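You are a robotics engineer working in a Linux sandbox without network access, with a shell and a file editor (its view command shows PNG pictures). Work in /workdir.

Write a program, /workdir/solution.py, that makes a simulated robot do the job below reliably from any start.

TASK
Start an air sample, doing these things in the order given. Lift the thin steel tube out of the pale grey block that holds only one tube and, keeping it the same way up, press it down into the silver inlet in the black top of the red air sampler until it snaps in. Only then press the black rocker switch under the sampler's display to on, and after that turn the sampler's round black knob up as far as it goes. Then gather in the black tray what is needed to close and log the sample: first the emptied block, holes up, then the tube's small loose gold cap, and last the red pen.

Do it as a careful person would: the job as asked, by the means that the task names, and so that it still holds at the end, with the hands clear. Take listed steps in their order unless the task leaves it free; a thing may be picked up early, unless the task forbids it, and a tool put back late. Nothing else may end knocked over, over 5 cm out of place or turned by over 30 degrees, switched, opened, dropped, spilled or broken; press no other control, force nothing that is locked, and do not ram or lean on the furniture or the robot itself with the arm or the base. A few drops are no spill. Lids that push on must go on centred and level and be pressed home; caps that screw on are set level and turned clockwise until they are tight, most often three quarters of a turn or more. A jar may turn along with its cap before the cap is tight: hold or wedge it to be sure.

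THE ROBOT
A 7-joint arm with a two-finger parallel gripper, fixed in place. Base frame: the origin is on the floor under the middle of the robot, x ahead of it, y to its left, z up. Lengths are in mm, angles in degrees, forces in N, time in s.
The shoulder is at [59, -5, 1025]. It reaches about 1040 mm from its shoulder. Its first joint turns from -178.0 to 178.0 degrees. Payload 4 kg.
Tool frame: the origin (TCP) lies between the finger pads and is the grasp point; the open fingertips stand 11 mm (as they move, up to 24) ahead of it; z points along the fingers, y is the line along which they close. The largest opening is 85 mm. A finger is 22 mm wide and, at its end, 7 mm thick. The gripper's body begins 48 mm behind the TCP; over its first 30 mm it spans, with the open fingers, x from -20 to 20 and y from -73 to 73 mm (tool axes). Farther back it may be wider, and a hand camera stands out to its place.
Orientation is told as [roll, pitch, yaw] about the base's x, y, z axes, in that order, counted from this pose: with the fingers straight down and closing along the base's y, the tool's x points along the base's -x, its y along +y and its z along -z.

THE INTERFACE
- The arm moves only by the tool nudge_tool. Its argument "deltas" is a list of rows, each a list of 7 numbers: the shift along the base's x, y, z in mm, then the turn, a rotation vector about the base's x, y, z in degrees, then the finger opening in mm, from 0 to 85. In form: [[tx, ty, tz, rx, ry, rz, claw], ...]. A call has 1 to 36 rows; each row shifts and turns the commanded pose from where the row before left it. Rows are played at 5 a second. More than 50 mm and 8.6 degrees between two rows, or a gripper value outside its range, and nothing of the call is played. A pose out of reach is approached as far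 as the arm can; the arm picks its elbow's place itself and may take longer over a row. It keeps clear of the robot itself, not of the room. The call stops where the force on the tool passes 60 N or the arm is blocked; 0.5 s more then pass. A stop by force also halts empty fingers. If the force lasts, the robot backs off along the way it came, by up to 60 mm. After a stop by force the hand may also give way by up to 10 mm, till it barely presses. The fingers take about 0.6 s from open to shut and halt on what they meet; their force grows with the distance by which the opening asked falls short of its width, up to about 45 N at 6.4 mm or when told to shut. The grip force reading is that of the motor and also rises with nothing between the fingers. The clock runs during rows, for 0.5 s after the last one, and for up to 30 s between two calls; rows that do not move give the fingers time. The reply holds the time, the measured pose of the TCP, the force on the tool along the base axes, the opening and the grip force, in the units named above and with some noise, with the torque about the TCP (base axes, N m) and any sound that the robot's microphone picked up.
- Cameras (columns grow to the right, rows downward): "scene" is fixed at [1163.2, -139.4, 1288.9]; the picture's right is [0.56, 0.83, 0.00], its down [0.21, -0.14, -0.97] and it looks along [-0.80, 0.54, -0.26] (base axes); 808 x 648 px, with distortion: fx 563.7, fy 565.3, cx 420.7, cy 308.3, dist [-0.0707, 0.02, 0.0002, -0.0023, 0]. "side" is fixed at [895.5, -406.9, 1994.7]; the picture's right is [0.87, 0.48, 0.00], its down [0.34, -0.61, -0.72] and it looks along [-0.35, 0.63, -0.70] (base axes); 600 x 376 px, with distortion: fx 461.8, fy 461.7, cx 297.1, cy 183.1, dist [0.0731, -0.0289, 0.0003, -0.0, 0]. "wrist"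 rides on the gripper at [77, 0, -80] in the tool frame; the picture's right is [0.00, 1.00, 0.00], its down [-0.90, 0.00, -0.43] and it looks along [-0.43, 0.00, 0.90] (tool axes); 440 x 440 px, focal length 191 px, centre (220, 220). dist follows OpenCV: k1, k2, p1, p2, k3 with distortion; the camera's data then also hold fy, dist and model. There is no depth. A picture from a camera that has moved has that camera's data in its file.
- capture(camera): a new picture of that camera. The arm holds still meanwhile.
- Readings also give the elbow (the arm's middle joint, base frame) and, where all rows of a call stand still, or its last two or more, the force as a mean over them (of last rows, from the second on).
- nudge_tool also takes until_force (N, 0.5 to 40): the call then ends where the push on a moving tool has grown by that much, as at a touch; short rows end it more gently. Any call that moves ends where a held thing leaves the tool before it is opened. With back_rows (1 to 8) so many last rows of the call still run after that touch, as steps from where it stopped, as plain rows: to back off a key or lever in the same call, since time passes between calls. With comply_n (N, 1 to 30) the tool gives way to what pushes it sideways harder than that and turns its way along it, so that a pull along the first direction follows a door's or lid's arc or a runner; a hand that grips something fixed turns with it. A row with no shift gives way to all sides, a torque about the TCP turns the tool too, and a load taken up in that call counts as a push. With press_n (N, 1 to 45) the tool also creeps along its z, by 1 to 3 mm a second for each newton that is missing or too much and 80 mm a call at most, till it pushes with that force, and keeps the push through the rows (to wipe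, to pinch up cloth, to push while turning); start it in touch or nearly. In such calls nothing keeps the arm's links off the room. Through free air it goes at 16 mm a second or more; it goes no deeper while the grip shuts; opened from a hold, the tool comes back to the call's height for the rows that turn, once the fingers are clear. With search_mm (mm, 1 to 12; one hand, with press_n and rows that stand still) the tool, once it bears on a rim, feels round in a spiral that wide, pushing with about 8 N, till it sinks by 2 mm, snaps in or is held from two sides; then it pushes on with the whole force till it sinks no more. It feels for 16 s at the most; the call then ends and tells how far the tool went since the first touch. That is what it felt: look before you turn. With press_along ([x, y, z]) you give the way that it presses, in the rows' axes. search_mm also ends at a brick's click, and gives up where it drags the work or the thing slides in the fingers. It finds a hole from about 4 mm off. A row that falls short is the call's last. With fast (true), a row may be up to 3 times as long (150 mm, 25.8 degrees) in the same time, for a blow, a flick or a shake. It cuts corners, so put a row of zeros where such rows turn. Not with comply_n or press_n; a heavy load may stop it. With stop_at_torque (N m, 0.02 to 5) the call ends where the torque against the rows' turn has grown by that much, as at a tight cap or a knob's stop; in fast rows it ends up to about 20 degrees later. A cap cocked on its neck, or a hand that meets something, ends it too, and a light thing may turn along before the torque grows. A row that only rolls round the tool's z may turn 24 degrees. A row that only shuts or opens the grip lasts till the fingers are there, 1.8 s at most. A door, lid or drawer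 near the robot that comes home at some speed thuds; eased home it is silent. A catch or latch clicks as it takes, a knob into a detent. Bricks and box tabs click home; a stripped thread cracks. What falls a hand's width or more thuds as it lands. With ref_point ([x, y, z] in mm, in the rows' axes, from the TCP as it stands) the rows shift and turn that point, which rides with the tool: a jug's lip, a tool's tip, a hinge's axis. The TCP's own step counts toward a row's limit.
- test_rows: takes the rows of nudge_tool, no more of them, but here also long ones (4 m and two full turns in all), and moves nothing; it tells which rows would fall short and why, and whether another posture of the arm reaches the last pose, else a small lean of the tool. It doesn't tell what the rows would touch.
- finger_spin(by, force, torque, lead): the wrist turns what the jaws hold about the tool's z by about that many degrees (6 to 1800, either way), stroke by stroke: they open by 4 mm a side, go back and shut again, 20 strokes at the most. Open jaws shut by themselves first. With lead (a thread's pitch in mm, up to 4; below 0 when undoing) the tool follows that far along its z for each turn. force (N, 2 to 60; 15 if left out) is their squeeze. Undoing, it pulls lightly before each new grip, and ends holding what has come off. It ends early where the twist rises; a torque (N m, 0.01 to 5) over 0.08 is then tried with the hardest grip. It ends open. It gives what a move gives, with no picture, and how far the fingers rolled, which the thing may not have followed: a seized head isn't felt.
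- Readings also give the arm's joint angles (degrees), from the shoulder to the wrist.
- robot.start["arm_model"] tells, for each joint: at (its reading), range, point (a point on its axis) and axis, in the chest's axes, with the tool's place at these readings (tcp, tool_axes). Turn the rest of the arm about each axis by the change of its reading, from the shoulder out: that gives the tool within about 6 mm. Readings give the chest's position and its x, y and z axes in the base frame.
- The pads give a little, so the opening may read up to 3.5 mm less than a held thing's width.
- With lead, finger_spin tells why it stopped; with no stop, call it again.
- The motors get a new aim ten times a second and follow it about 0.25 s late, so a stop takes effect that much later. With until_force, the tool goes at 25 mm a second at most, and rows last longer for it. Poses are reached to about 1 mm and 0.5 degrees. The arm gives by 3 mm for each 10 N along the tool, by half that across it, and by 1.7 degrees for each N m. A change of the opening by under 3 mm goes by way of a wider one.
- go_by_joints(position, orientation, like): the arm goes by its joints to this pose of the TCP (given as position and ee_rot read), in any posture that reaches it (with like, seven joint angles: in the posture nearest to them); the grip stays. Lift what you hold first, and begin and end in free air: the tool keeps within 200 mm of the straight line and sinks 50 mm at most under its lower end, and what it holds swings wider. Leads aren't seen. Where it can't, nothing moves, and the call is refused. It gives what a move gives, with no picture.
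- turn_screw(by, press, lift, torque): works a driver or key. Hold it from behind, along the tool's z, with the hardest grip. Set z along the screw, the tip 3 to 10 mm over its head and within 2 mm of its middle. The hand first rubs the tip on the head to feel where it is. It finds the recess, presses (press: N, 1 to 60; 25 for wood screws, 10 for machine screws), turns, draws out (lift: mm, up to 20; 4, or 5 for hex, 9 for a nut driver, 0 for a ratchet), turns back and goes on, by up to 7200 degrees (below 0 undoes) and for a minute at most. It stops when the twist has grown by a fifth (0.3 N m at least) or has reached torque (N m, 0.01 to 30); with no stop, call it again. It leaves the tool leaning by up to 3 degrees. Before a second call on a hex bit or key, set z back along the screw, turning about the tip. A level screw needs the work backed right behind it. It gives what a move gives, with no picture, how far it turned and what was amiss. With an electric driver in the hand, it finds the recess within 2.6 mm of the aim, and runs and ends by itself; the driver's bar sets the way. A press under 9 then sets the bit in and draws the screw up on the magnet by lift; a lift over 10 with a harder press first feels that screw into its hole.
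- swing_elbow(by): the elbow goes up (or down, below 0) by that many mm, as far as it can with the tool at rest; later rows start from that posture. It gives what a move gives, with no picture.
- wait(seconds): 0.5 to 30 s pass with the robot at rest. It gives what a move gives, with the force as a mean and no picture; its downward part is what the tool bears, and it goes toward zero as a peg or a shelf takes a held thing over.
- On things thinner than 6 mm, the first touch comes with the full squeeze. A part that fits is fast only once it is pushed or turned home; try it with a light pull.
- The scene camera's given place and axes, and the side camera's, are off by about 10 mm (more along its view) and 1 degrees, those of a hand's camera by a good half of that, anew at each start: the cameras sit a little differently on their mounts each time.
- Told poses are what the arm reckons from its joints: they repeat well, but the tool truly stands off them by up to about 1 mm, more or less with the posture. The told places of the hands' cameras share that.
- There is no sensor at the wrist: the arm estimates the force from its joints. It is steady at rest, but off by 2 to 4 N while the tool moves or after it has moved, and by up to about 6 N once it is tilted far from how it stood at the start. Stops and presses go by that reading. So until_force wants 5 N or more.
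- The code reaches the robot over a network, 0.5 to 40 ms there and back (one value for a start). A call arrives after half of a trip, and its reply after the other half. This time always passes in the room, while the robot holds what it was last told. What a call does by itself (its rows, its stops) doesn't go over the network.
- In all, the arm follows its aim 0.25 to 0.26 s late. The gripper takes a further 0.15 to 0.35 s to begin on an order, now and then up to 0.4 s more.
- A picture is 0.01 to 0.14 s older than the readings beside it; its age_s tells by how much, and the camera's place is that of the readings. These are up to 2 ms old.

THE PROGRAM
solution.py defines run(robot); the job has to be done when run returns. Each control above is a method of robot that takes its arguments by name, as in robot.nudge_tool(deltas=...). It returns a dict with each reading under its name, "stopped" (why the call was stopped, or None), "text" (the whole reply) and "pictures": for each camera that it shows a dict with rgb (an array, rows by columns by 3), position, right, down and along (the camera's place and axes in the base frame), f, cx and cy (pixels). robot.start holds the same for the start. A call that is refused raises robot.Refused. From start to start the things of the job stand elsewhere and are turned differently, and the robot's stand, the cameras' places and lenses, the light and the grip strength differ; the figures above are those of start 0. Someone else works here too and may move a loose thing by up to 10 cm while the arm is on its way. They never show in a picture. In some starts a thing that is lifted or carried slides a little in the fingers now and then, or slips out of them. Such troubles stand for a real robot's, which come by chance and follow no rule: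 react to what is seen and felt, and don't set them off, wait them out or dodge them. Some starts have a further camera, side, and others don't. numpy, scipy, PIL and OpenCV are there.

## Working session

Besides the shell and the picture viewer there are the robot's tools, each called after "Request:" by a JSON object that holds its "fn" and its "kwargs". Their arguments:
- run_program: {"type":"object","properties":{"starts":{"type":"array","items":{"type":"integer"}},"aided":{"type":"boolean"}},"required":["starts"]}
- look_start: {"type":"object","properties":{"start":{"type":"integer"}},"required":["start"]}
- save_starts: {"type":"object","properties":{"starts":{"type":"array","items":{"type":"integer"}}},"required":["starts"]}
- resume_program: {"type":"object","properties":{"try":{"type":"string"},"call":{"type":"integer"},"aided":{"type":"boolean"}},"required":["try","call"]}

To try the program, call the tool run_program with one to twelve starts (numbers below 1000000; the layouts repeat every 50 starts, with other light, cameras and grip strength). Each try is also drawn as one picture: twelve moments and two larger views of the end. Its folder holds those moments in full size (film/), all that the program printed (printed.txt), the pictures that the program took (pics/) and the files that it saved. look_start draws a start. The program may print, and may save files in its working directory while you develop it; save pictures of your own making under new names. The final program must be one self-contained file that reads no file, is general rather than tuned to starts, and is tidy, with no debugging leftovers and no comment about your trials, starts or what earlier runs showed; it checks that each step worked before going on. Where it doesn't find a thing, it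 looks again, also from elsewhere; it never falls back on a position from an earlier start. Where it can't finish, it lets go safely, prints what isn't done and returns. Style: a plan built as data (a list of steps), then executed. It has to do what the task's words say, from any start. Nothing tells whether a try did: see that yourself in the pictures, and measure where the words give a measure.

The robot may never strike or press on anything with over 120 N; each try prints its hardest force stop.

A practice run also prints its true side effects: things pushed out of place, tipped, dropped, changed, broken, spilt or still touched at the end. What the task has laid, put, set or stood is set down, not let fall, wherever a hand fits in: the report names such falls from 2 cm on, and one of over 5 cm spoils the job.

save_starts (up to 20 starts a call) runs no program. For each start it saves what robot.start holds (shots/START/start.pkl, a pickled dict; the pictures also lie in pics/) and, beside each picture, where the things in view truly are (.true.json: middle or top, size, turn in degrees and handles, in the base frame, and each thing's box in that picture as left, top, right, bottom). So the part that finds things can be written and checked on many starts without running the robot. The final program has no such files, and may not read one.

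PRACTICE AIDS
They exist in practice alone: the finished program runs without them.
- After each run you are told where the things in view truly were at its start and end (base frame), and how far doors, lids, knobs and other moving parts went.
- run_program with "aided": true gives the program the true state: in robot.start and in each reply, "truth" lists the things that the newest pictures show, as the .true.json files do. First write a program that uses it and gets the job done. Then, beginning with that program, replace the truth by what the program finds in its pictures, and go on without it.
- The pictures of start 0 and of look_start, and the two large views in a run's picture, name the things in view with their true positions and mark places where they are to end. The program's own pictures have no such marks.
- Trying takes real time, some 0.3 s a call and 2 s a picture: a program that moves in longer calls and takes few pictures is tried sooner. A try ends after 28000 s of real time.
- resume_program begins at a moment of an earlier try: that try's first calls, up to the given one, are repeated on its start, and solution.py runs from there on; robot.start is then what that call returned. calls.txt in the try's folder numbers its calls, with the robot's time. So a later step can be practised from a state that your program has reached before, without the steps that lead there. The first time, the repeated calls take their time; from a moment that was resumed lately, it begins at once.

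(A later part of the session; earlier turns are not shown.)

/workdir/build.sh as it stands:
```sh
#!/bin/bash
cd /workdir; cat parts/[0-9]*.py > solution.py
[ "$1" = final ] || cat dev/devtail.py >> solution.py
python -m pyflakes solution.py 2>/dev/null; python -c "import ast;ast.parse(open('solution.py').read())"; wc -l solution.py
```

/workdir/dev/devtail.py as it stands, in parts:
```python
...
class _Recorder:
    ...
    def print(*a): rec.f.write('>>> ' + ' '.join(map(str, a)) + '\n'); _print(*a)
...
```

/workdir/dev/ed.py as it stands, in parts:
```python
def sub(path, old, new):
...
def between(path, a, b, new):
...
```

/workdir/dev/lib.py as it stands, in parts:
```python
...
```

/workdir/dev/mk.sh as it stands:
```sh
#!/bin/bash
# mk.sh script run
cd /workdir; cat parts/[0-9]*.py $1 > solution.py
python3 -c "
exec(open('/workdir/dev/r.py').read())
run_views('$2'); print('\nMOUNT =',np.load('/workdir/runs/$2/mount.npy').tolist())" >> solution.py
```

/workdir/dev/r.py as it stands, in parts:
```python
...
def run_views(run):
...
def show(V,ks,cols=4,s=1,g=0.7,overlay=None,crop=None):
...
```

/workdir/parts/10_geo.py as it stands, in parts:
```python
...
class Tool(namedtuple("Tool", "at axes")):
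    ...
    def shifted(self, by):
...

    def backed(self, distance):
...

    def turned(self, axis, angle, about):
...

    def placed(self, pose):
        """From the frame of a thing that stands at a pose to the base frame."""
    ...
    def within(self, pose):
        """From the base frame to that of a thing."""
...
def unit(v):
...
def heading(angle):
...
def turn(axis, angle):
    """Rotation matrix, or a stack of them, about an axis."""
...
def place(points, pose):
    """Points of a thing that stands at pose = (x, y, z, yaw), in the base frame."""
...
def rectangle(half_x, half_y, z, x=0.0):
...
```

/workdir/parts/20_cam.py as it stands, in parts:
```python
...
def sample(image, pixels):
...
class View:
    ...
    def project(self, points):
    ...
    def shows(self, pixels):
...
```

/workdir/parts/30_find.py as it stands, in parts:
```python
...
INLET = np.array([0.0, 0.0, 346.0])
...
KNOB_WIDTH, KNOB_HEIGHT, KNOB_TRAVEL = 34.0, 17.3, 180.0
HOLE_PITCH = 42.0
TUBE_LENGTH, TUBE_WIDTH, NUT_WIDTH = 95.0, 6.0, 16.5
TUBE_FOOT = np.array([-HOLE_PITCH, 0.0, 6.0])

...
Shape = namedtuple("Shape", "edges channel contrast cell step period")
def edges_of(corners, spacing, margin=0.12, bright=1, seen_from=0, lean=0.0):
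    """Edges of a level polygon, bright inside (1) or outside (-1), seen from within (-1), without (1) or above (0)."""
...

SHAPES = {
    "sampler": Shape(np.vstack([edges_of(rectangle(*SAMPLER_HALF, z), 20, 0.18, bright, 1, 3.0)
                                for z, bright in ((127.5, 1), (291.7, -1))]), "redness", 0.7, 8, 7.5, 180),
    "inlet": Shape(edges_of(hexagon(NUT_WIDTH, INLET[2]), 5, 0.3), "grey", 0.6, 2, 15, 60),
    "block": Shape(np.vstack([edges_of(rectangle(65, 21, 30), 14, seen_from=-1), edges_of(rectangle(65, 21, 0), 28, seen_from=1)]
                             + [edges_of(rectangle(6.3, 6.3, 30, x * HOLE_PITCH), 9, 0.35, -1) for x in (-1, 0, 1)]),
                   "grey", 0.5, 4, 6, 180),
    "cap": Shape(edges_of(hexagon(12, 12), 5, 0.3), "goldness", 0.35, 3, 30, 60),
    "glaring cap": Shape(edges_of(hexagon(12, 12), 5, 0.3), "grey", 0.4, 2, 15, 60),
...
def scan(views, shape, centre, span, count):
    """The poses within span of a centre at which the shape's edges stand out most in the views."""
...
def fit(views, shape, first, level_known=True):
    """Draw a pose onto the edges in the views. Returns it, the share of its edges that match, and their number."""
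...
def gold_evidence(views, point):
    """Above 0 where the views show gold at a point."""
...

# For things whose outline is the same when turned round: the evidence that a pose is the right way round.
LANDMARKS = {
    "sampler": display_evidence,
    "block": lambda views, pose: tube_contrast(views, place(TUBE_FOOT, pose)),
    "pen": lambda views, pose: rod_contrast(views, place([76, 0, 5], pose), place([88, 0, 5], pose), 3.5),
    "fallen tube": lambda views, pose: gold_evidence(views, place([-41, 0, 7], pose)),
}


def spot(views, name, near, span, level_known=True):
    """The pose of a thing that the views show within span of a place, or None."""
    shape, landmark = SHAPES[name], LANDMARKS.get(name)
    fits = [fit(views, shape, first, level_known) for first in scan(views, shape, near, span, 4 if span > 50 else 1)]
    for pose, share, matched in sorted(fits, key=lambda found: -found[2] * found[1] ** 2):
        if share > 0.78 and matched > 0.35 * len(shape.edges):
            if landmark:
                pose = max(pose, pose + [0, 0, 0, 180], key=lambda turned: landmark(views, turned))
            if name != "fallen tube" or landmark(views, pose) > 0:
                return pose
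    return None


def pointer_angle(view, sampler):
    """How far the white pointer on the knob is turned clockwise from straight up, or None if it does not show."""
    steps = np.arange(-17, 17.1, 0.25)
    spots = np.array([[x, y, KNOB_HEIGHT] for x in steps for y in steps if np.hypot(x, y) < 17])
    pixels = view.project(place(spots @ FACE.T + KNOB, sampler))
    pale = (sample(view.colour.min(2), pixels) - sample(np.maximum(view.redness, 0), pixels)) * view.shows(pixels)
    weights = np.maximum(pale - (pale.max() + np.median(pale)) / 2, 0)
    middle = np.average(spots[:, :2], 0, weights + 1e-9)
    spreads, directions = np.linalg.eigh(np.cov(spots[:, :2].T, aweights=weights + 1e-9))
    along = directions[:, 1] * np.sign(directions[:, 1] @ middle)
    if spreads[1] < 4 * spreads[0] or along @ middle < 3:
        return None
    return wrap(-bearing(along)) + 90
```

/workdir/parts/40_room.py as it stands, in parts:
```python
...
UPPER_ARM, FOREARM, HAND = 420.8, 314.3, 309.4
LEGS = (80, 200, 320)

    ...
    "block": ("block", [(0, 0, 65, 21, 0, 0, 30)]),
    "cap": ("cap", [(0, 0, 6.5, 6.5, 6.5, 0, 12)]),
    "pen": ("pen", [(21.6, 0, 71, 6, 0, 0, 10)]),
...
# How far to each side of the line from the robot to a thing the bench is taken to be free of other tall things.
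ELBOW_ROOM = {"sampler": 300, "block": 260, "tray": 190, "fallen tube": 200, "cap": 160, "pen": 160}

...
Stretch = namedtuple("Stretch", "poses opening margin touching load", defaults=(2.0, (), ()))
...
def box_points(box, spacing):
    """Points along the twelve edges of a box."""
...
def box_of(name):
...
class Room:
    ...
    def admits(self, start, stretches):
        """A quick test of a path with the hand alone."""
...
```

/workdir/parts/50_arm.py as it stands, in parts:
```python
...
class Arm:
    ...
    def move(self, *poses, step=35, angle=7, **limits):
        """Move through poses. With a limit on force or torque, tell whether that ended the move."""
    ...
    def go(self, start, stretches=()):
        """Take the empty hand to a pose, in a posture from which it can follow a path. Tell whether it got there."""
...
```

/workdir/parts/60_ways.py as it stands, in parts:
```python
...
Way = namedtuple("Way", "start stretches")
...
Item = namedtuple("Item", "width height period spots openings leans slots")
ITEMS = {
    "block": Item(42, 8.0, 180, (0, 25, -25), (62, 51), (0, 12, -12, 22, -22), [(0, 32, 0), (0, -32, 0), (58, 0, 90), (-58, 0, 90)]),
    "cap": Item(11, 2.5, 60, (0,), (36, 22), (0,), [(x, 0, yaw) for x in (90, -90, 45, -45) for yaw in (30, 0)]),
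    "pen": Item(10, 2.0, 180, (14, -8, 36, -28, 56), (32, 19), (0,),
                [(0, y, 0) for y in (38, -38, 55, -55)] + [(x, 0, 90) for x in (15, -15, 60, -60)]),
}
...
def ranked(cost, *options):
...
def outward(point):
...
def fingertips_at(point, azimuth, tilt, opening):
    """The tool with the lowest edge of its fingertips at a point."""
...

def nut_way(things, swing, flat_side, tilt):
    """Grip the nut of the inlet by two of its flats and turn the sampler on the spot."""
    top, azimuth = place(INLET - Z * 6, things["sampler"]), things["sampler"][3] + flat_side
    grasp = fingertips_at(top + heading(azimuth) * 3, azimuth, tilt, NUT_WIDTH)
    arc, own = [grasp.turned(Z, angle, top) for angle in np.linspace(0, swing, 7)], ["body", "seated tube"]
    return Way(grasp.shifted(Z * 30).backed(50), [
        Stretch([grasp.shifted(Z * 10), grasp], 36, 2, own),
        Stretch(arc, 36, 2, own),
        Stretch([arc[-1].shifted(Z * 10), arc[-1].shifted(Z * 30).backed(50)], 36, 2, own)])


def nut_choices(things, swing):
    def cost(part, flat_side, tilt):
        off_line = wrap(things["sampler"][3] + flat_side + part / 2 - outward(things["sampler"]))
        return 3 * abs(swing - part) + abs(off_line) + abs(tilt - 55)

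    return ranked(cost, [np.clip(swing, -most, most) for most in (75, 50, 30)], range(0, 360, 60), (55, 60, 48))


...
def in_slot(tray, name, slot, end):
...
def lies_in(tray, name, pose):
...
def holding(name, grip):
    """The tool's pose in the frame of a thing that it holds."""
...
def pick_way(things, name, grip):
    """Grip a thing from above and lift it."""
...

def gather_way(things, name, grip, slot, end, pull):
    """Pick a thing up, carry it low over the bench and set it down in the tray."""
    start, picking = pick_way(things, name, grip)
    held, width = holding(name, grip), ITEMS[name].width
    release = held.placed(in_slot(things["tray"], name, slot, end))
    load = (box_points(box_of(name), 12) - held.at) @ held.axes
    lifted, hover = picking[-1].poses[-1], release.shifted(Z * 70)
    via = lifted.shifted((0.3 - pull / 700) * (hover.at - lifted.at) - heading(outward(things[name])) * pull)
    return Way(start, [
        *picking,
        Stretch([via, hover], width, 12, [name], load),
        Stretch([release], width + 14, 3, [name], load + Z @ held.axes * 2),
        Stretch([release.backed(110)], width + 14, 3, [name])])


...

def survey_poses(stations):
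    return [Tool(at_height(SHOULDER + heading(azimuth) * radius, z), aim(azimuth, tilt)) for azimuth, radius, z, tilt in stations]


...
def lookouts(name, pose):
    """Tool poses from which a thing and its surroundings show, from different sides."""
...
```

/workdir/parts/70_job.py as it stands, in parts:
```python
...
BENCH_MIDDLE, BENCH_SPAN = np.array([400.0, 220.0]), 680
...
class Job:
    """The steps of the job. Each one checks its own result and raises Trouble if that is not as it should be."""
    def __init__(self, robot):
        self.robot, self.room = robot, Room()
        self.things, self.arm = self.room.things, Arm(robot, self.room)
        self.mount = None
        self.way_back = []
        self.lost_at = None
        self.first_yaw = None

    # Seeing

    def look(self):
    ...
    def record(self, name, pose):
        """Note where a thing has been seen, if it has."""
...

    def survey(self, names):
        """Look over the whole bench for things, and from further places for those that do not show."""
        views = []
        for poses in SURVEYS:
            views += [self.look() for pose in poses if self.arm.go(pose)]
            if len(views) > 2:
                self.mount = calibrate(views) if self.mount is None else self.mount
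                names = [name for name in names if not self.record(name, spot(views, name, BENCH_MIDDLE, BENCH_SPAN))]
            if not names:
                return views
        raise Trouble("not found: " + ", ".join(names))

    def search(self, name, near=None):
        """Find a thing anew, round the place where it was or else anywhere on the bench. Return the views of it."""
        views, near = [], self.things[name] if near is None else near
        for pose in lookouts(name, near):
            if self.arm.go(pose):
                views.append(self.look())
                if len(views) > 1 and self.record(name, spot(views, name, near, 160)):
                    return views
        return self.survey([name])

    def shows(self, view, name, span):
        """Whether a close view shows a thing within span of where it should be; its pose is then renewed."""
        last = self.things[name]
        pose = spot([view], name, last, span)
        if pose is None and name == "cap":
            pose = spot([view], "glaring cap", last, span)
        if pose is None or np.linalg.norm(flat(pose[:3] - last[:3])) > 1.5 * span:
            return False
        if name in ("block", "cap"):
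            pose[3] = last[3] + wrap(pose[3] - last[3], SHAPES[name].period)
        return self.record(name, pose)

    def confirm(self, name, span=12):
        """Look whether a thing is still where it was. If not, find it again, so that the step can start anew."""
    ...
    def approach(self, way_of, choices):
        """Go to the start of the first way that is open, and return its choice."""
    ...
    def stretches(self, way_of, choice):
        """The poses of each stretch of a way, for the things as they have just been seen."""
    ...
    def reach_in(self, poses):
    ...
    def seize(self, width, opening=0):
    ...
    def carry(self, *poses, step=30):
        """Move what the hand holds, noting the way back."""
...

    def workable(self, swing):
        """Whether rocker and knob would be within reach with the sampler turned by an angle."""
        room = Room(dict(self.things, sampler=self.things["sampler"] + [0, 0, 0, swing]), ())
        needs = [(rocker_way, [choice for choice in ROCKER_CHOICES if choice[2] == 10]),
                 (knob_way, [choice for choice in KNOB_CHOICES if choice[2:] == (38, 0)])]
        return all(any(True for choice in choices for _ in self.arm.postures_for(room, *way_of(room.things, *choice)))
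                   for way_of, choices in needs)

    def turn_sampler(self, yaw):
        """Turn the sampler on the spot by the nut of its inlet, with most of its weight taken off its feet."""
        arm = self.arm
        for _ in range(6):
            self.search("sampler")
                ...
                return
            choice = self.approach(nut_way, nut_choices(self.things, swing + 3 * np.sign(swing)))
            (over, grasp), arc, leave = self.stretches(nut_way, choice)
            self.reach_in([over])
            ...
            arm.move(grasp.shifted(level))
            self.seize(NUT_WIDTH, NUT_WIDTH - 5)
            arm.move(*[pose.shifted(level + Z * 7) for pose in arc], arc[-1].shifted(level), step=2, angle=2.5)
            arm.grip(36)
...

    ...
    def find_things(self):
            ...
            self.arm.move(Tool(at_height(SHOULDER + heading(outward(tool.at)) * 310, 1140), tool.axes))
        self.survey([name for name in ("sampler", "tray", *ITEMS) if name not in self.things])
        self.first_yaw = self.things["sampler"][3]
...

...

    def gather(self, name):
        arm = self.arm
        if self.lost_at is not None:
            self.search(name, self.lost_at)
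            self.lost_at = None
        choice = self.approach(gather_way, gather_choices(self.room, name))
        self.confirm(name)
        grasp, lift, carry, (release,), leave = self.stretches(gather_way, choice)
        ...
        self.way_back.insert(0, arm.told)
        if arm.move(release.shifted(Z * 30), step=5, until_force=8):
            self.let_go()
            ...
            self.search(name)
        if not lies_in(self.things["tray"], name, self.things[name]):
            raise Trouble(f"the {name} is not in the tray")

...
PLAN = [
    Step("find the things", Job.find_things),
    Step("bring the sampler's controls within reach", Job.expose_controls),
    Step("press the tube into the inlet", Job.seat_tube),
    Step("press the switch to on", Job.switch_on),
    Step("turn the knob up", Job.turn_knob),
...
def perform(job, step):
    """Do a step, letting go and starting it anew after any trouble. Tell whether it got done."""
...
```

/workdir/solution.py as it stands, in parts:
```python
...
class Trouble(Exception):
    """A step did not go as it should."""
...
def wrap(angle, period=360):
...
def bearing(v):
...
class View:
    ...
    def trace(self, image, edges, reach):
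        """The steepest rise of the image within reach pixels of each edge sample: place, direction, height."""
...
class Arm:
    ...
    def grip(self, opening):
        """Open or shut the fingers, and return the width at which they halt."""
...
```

```bash
cd /workdir && cat dev/ed.py && python - <<'E'
exec(open('dev/ed.py').read())
between('60_ways.py','def nut_way(','def nut_choices(','''def nut_way(things, swing, flat_side, tilt):
    """Grip the nut of the inlet by two of its flats and walk the sampler round, rocking it onto one foot at a time."""
    sampler, own = things["sampler"], ["body", "seated tube"]
    azimuth, legs = sampler[3] + flat_side, LEGS * (int(abs(swing) / 33) + 1)
    grasp = fingertips_at(place(INLET - Z * 6, sampler) + heading(azimuth) * 3, azimuth, tilt, NUT_WIDTH)
    held, walk, stride = grasp.within(sampler), [grasp], swing / len(legs)
    for leg in legs:
        foot = place(heading(leg) * FOOT_RADIUS, sampler)
        rocked = walk[-1].turned(heading(sampler[3] + leg + 90), 2, foot)
        sampler = np.r_[foot - heading(sampler[3] + leg + stride) * FOOT_RADIUS, sampler[3] + stride]
        walk += [rocked, rocked.turned(Z, stride, foot), held.placed(sampler)]
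    return Way(grasp.shifted(Z * 30).backed(50), [
        Stretch([grasp.shifted(Z * 10), grasp], 36, 2, own),
        Stretch(walk, 36, 2, own),
        Stretch([walk[-1].shifted(Z * 10), walk[-1].shifted(Z * 30).backed(50)], 36, 2, own)])


''')
sub('60_ways.py','for most in (75, 50, 30)]','for most in (90, 60, 30)]')
sub('40_room.py','LEGS = (80, 200, 320)','LEGS, FOOT_RADIUS = (80, 200, 320), 90.0')
sub('70_job.py','''"""Turn the sampler on the spot by the nut of its inlet, with most of its weight taken off its feet."""''','''"""Turn the sampler on the spot by the nut of its inlet."""''')
sub('70_job.py','''            choice = self.approach(nut_way, nut_choices(self.things, swing + 3 * np.sign(swing)))
            (over, grasp), arc, leave = self.stretches(nut_way, choice)''','''            choice = self.approach(nut_way, nut_choices(self.things, swing))
            (over, grasp), walk, leave = self.stretches(nut_way, choice)''')
sub('70_job.py','''            self.seize(NUT_WIDTH, NUT_WIDTH - 5)
            arm.move(*[pose.shifted(level + Z * 7) for pose in arc], arc[-1].shifted(level), step=2, angle=2.5)''','''            self.seize(NUT_WIDTH, NUT_WIDTH - 7.5)
            arm.move(*[pose.shifted(level) for pose in walk], step=3, angle=2.5)''')
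E
cat > dev/x1.py <<'E'


def run(robot):
    job = Job(robot); job.mount = np.array(MOUNT)
    job.things.update(sampler=np.array([540., 675, 852, -21]), tray=np.array([587., 211, 852, -56]))
    job.arm.opening = 0
    for pose in lookouts("block", np.array([333., 587, 852, 0])):
        if job.arm.go(pose): job.look()
E
sed -i 's/^exec(open(.\/workdir\/dev\/r.py.).read())/&/' dev/mk.sh; python - <<'E'
exec(open('/workdir/dev/r.py').read())
V=run_views('017_start0'); print(len(V)); show(V,[19,20,21,22,23,24],cols=3,s=1)
E
```

```text
def sub(path, old, new):
    path='/workdir/parts/'+path; s=open(path).read(); assert s.count(old)==1,(path,old[:60],s.count(old)); open(path,'w').write(s.replace(old,new))
def between(path, a, b, new):
    path='/workdir/parts/'+path; s=open(path).read(); i=s.index(a); j=s.index(b,i+1) if b else len(s); open(path,'w').write(s[:i]+new+s[j:])
138
```

View /workdir/dev/a.png

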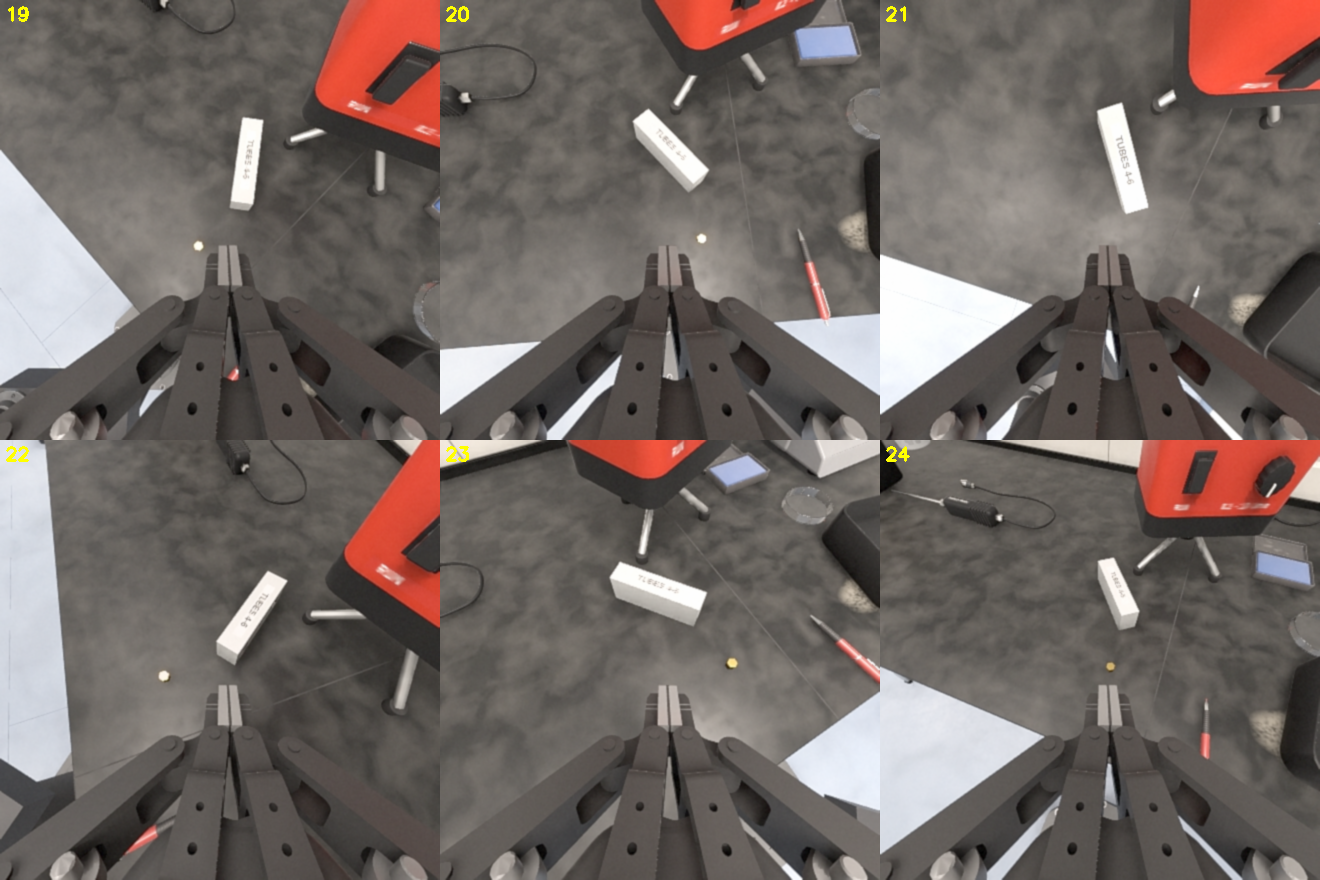

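```bash
cd /workdir && python - <<'E'
exec(open('dev/ed.py').read())
sub('30_find.py','''SHAPES = {
''','''def silhouette(half_y, height):
    """The far upper and the near lower edges of the block."""
    return np.vstack([edges_of(rectangle(65, half_y, height), 14, seen_from=-1), edges_of(rectangle(65, half_y, 0), 28, seen_from=1)])


SHAPES = {
''')
sub('30_find.py','''    "block": Shape(np.vstack([edges_of(rectangle(65, 21, 30), 14, seen_from=-1), edges_of(rectangle(65, 21, 0), 28, seen_from=1)]
                             + [edges_of(rectangle(6.3, 6.3, 30, x * HOLE_PITCH), 9, 0.35, -1) for x in (-1, 0, 1)]),
                   "grey", 0.5, 4, 6, 180),
''','''    "block": Shape(np.vstack([silhouette(21, 30), *[edges_of(rectangle(6.3, 6.3, 30, x), 9, 0.35, -1) for x in HOLES]]),
                   "grey", 0.5, 4, 6, 180),
    "tipped block": Shape(silhouette(15, 42), "grey", 0.5, 4, 6, 180),
    "upturned block": Shape(silhouette(21, 30), "grey", 0.5, 4, 6, 180),
''')
sub('30_find.py','HOLE_PITCH = 42.0\n','HOLES = np.array([-42.0, 0.0, 42.0])\n')
sub('30_find.py','np.array([-HOLE_PITCH, 0.0, 6.0])','np.array([HOLES[0], 0.0, 6.0])')
sub('40_room.py','-HOLE_PITCH','HOLES[0]')
sub('30_find.py','''# For things whose outline''','''def hole_evidence(views, pose, middle, normal):
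    """Above 0 where the views show holes in a face of the block, below 0 where they show it plain."""
    points = place(middle + np.outer([*HOLES, *(HOLES + 14), *(HOLES - 14)], X), pose)
    evidence = 0.0
    for view in views:
        pixels, squareness = view.project(points), unit(view.eye - points[1]) @ turn(Z, pose[3]) @ normal
        if squareness > 0.25 and view.shows(pixels).all():
            level = sample(view.grey, pixels) + 6
            evidence += squareness * (0.88 - level[:3].mean() / level[3:].mean())
    return evidence


# For things whose outline''')
sub('30_find.py','''    "fallen tube": lambda views, pose: gold_evidence(views, place([-41, 0, 7], pose)),
}
''','''    "fallen tube": lambda views, pose: gold_evidence(views, place([-41, 0, 7], pose)),
    "tipped block": lambda views, pose: hole_evidence(views, pose, [0, -15, 21], -Y) - hole_evidence(views, pose, [0, 15, 21], Y),
    "upturned block": lambda views, pose: -hole_evidence(views, pose, [0, 0, 30], Z),
}
# The ways in which things may lie after a fall; these count as found only with their landmark.
FALLEN = {"tube": ["fallen tube"], "block": ["tipped block", "upturned block"]}
''')
sub('30_find.py','''if name != "fallen tube" or landmark(views, pose) > 0:''','''if name not in itertools.chain(*FALLEN.values()) or landmark(views, pose) > 0.02:''')
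E
./build.sh; python - <<'E'
exec(open('/workdir/dev/r.py').read())
V=run_views('017_start0')
near=np.array([333.,587,852,0])
for ks in ([19,20],[19,20,21],[19,20,21,22],[19,20,21,22,23],[22],[23]):
    vs=[V[k] for k in ks]
    for n in ('block','tipped block','upturned block'):
        sh=SHAPES[n]; f=[fit(vs,sh,p) for p in scan(vs,sh,near,160,4)]; p,s,m=max(f,key=lambda r:r[2]*r[1]**2)
        print(ks,n,p.round(1),round(s,2),m,len(sh.edges),round(LANDMARKS[n](vs,p),3),spot(vs,n,near,160))
vs=V[25:31]
for n in ('block','tipped block','upturned block'): print(n,spot(vs,n,BENCH_MIDDLE,BENCH_SPAN))
vs=V[:6]
for n in ('block','tipped block','upturned block'): print(n,spot(vs,n,BENCH_MIDDLE,BENCH_SPAN))
E
```

```text
1441 solution.py
[19, 20] block [369.7 615.  852.   82.4] 0.22 18 62 0.088 None
[19, 20] tipped block [368.4 605.2 852.   82.2] 1.0 36 36 0.037 [368.36 605.21 852.    82.23]
[19, 20] upturned block [369.6 614.2 852.   82.3] 0.42 14 38 0.177 None
[19, 20, 21] block [363.9 577.9 852.   75.5] 0.22 30 62 -0.016 None
[19, 20, 21] tipped block [368.2 605.1 852.   82.5] 1.0 54 36 0.037 [368.21 605.15 852.    82.46]
[19, 20, 21] upturned block [365.9 614.7 852.   82.5] 0.42 22 38 0.328 None
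[19, 20, 21, 22] block [433.4 632.4 852.   12.6] 0.14 24 62 0.039 None
[19, 20, 21, 22] tipped block [368.1 605.1 852.   82.5] 0.96 69 36 0.037 [368.05 605.12 852.    82.48]
[19, 20, 21, 22] upturned block [369.8 612.7 852.   77.2] 0.22 18 38 0.555 None
[19, 20, 21, 22, 23] block [373.9 613.2 852.   82.3] 0.19 41 62 0.061 None
[19, 20, 21, 22, 23] tipped block [368.  605.1 852.   82.5] 0.97 87 36 0.101 [368.03 605.15 852.    82.45]
[19, 20, 21, 22, 23] upturned block [374.  613.5 852.   82.3] 0.34 31 38 0.505 None
[22] block [484.8 646.6 852.   29.2] 0.3 13 62 0.025 None
[22] tipped block [367.5 605.3 852.   82.6] 0.72 13 36 0.0 None
[22] upturned block [372.  617.6 852.   82.5] 0.58 11 38 0.065 None
[23] block [369.  575.2 852.   82.4] 0.39 17 62 -0.007 None
[23] tipped block [368.  605.4 852.   82.3] 1.0 18 36 0.064 [367.98 605.35 852.    82.28]
[23] upturned block [374.  613.1 852.   82.4] 0.84 16 38 0.083 [373.98 613.06 852.    82.37]
block None
tipped block [368.32 606.56 852.    82.5 ]
upturned block None
block [308.14 625.46 852.   256.39]
tipped block None
upturned block None
```

```bash
cd /workdir && python - <<'E'
exec(open('dev/ed.py').read())
between('30_find.py','# The ways in which things may lie','def pointer_angle','''BLOCKS = ("block", "tipped block", "upturned block")
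# Things as they may lie after a fall; in a wide search they count only where their landmark shows.
FALLEN = ("fallen tube", *BLOCKS[1:])


def spot(views, name, near, span, level_known=True):
    """The pose of a thing that the views show within span of a place, or None."""
    shape, landmark, wide = SHAPES[name], LANDMARKS.get(name), span > 50
    fits = [fit(views, shape, first, level_known) for first in scan(views, shape, near, span, 4 if wide else 1)]
    for pose, share, matched in sorted(fits, key=lambda found: -found[2] * found[1] ** 2):
        if share > 0.78 and matched > 0.35 * len(shape.edges):
            if landmark:
                pose = max(pose, pose + [0, 0, 0, 180], key=lambda turned: landmark(views, turned))
            if not (wide and name in FALLEN) or landmark(views, pose) > 0.02:
                return pose
    return None


''')
sub('40_room.py','''    "cap": ("cap",''','''    "tipped block": ("tipped block", [(0, 0, 65, 15, 0, 0, 42)]),
    "upturned block": ("upturned block", [(0, 0, 65, 21, 0, 0, 30)]),
    "cap": ("cap",''')
sub('40_room.py','''ELBOW_ROOM = {"sampler": 300, "block": 260, "tray": 190, "fallen tube": 200, "cap": 160, "pen": 160}''',
'''ELBOW_ROOM = {"sampler": 300, "tray": 190, "fallen tube": 200, "cap": 160, "pen": 160, **dict.fromkeys(BLOCKS, 260)}''')
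sub('60_ways.py','''    "cap": Item(''','''    "tipped block": Item(30, 22.0, 180, (0, 25, -25), (50, 39), (0,), []),
    "upturned block": Item(42, 15.0, 180, (0, 25, -25), (62, 51), (0,), []),
    "cap": Item(''')
between('60_ways.py','def gather_way(','def survey_poses','''def grips_for(room, name):
    """The grips for which there is room round a thing."""
    item = ITEMS[name]
    grips = itertools.product(range(0, 360, item.period), (0, 18, 36, 50), item.leans, item.spots, item.openings)
    return [grip for grip in itertools.starmap(Grip, grips) if room.admits(*pick_way(room.things, name, grip))]


def awkwardness(name, grip):
    item = ITEMS[name]
    return grip.tilt + 4 * abs(grip.lean) + abs(grip.spot - item.spots[0]) + 2 * (item.openings[0] - grip.opening)


def carry_way(things, name, grip, hover, release, pull):
    """Pick a thing up, carry it low over the bench, bent toward the robot by pull, and let go of it."""
    start, picking = pick_way(things, name, grip)
    held, width = holding(name, grip), ITEMS[name].width
    load, lifted = (box_points(box_of(name), 12) - held.at) @ held.axes, picking[-1].poses[-1]
    via = lifted.shifted((0.3 - pull / 700) * (hover[0].at - lifted.at) - heading(outward(things[name])) * pull)
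    return Way(start, [
        *picking,
        Stretch([via, *hover], width, 12, [name], load),
        Stretch([release], width + 14, 3, [name], load + Z @ release.axes * 2),
        Stretch([release.backed(110)], width + 14, 3, [name])])


def gather_way(things, name, grip, slot, end, pull):
    release = holding(name, grip).placed(in_slot(things["tray"], name, slot, end))
    return carry_way(things, name, grip, [release.shifted(Z * 70)], release, pull)


def gather_choices(room, name):
    """The choices for a thing, by how little the hand leans and turns."""
    item, pose, tray = ITEMS[name], room.things[name], room.things["tray"]

    def cost(_, grip, slot, end, pull):
        first, last = pose[3] + grip.side, tray[3] + slot[2] + end + grip.side
        turning = abs(wrap(first - outward(pose))) + abs(wrap(last - outward(tray))) + abs(wrap(last - first))
        return turning / 8 + awkwardness(name, grip) + pull / 4 + 2 * item.slots.index(slot)

    return ranked(cost, [name], grips_for(room, name), item.slots, range(0, 360, item.period), (0, 70, 140, 210))


def roll_way(things, name, grip, home, spin, pull):
    """Stand the tumbled block on a long edge, past its balance, so that it rolls a quarter turn onto its old place."""
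    (_, half, top), yaw = box_of(name)[1], home[3] + spin
    edge = home[:3] - heading(yaw + 90) * top / 2
    level = holding(name, grip).placed(np.r_[edge - heading(yaw + 90) * half, yaw])
    release = level.turned(heading(yaw), -bearing([top / 2, half]) - 11, edge).shifted(Z * (half - 13))
    return carry_way(things, name, grip, [level.shifted(Z * 70), release.shifted(Z * 45)], release, pull)


def roll_choices(room, name, home):
    def cost(_, grip, __, spin, pull):
        return awkwardness(name, grip) + abs(wrap(spin, 180)) + abs(wrap(home[3] + spin - 90 - outward(home))) / 2 + pull / 4

    return ranked(cost, [name], grips_for(room, name), [home], range(0, 360, 20), (0, 100))


''')
sub('70_job.py','''        self.first_yaw = None
''','''        self.first_yaw = None
        self.block_home = None
''')
sub('70_job.py','''    def survey(self, names):''','''    def sight(self, views, name, near, span):
        """Note where the views show a thing, and tell whether they do. Once lifted, the block may lie any way up."""
        guises = BLOCKS if name in BLOCKS and self.block_home is not None else [name]
        for guise in guises:
            if self.record(guise, spot(views, guise, near, span)):
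                for other in set(guises) - {guise}:
                    self.things.pop(other, None)
                return True
        return False

    def survey(self, names):''')
sub('70_job.py','not self.record(name, spot(views, name, BENCH_MIDDLE, BENCH_SPAN))]','not self.sight(views, name, BENCH_MIDDLE, BENCH_SPAN)]')
sub('70_job.py','self.record(name, spot(views, name, near, 160)):','self.sight(views, name, near, 160):')
sub('70_job.py','if name in ("block", "cap"):','if name != "pen":')
sub('70_job.py','''[name for name in ("sampler", "tray", *ITEMS) if''','''[name for name in ("sampler", "tray", "block", "cap", "pen") if''')
sub('70_job.py','''    def workable(self, swing):''','''    def fetch(self, name, way_of, choices):
        """Pick a thing up and carry it. Return the choice that was taken, the pose of release and the way out."""
        choice = self.approach(way_of, choices)
        self.confirm(name)
        grasp, lift, carry, (release,), leave = self.stretches(way_of, choice)
        self.reach_in(grasp)
        if name != "cap":
            self.confirm(name, 6)
        self.seize(ITEMS[name].width)
        if name == "block" and self.block_home is None:
            self.block_home = self.things[name]
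        self.carry(*lift, step=12)
        self.carry(*carry)
        self.way_back.insert(0, self.arm.told)
        return choice, release, leave

    def right_block(self):
        """If the block has tumbled, roll it a quarter turn at a time until its holes are up."""
        for name in ("upturned block", "tipped block"):
            if name in self.things:
                _, release, leave = self.fetch(name, roll_way, roll_choices(self.room, name, self.block_home))
                self.arm.move(release, step=3, until_force=6)
                self.way_back, self.lost_at = [], self.block_home
                self.arm.grip(self.arm.width + 14)
                self.arm.move(*leave, step=8)
                self.recover("block")
        if "block" not in self.things:
            raise Trouble("the block does not lie holes up")

    def recover(self, name):
        """Find a thing that has left the hand unseen."""
        if self.lost_at is not None:
            self.search(name, self.lost_at)
            self.lost_at = None

    def workable(self, swing):''')
between('70_job.py','    def gather(self, name):','        if arm.move(release.shifted(Z * 30)','''    def gather(self, name):
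        arm = self.arm
        self.recover(name)
        self.right_block()
        choice, release, leave = self.fetch(name, gather_way, gather_choices(self.room, name))
        self.look()
''')
sub('70_job.py','''        if not lies_in(self.things["tray"], name, self.things[name]):
            raise''','''        if name not in self.things or not lies_in(self.things["tray"], name, self.things[name]):
            raise''')
E
cat > dev/x1.py <<'E'


def run(robot):
    def body(robot):
        job = Job(robot); job.mount = np.array(MOUNT); job.room.absent = ["tube", "fallen tube"]
        job.things.update(THINGS); job.block_home = THINGS["block"]
        job.arm.opening = 0
        job.lost_at = np.array([333., 587, 852, 0]); job.recover("block")
        for step in PLAN[6:7]: perform(job, step)
    global _run
    _run = body
    _run2(robot)
E
grep -A1 -B1 "== put the block" runs/017_start0/trace.txt | head -1; cat > dev/mk.sh <<'E'
#!/bin/bash
# mk.sh script run [step title]: parts + recorder + script, with MOUNT and THINGS (as before that step) of the run
cd /workdir; cat parts/[0-9]*.py dev/devtail.py > solution.py; echo "_run2 = run" >> solution.py; cat $1 >> solution.py
python3 - "$2" "${3:-zzz}" >> solution.py <<'P'
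import sys,re
exec(open('/workdir/dev/r.py').read())
run,title=sys.argv[1:3]
run_views(run); print('\nMOUNT =',np.load(f'/workdir/runs/{run}/mount.npy').tolist())
last=''
for l in open(f'/workdir/runs/{run}/trace.txt'):
    if l.startswith('== '+title): break
    if l.startswith('   '): last=l
print('THINGS = {'+', '.join(f'"{k.strip()}": np.array({v})' for k,v in re.findall(r'([a-z ]+)=(\[[^]]*\])',last))+'}')
P
E
dev/mk.sh dev/x1.py 017_start0 "put the block"; tail -2 solution.py
```

```text
   sampler=[535.4, 652.0, 852.5, 338.8] tray=[588.1, 212.1, 852.0, 124.3] block=[307.7, 624.3, 852.0, 256.5] cap=[298.0, 482.0, 852.0, 33.5] pen=[350.9, 306.8, 852.0, 50.1]
MOUNT = [-5.2738311587884175, 0.5334663583997135, -0.6421087344469566, 0.035790903933901164, 0.11827896908411986, -0.7660369692584469]
THINGS = {"sampler": np.array([535.4, 652.0, 852.5, 338.8]), "tray": np.array([588.1, 212.1, 852.0, 124.3]), "block": np.array([307.7, 624.3, 852.0, 256.5]), "cap": np.array([298.0, 482.0, 852.0, 33.5]), "pen": np.array([350.9, 306.8, 852.0, 50.1])}
```

Request:
{"fn": "resume_program", "kwargs": {"try": "017_start0", "call": 111}}

```text
start 0: the program ran to its end; ended at 292 s after 54 calls; force stops 0; side effects: none; picture: runs/021_start0/film.png
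truly, at the start (base frame, mm): air sampler middle [541.0, 667.0, 1025.0], turned -21.0 degrees; sampler switch middle [461.0, 600.0, 1026.0], turned to -11.0 degrees (shut -11.0, open 11.0); flow knob middle [544.0, 565.0, 1026.0], turned to -0.0 degrees (shut 0.0, open 180.0); tube block middle [307.0, 624.0, 867.0], turned -103.0 degrees; black tray top [587.0, 211.0, 854.0], turned -56.0 degrees; tube cap middle [297.0, 481.0, 858.0], turned -45.0 degrees; pen middle [364.0, 320.0, 857.0], turned 51.0 degrees; black tray middle [587.0, 211.0, 877.0], turned -56.0 degrees
truly, at the end (base frame, mm): air sampler middle [541.0, 667.0, 1025.0], turned -21.0 degrees; sampler switch middle [461.0, 600.0, 1027.0], turned to 11.0 degrees (shut -11.0, open 11.0); flow knob middle [544.0, 565.0, 1026.0], turned to 180.0 degrees (shut 0.0, open 180.0); tube block middle [561.0, 195.0, 871.0], turned -55.0 degrees; black tray top [587.0, 211.0, 854.0], turned -56.0 degrees; tube cap middle [297.0, 481.0, 858.0], turned -45.0 degrees; pen middle [364.0, 320.0, 857.0], turned 51.0 degrees; black tray middle [587.0, 211.0, 877.0], turned -56.0 degrees; petri dish middle [658.0, 389.0, 859.0], turned -45.0 degrees; lab balance tare button middle [913.0, 305.0, 913.0], slid to -0.0 (shut 0.0, open 2.0); ink pad middle [742.0, 558.0, 860.0], turned -45.0 degrees; beaker of silica gel middle [969.0, 134.0, 899.0], turned -45.0 degrees
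truly, parts that move: sampler switch turns from -11 (shut) to 11 (open) degrees: -11 at the start, -11 to 11 on the way, 11 at the end; flow knob turns from 0 (shut) to 180 (open) degrees: -0 at the start, -0 to 180 on the way, 180 at the end; record drawer slides from 0 (shut) to 360 (open) mm: 0 at the start, 0 to 0 on the way, 0 at the end; safety drawer slides from 0 (shut) to 360 (open) mm: 0 at the start, 0 to 0 on the way, 0 at the end; lab balance tare button slides from 0 (shut) to 2 (open) mm: -0 at the start, -0 to -0 on the way, -0 at the end
```

```bash
cd /workdir && ./build.sh
```

```text
1509 solution.py
```

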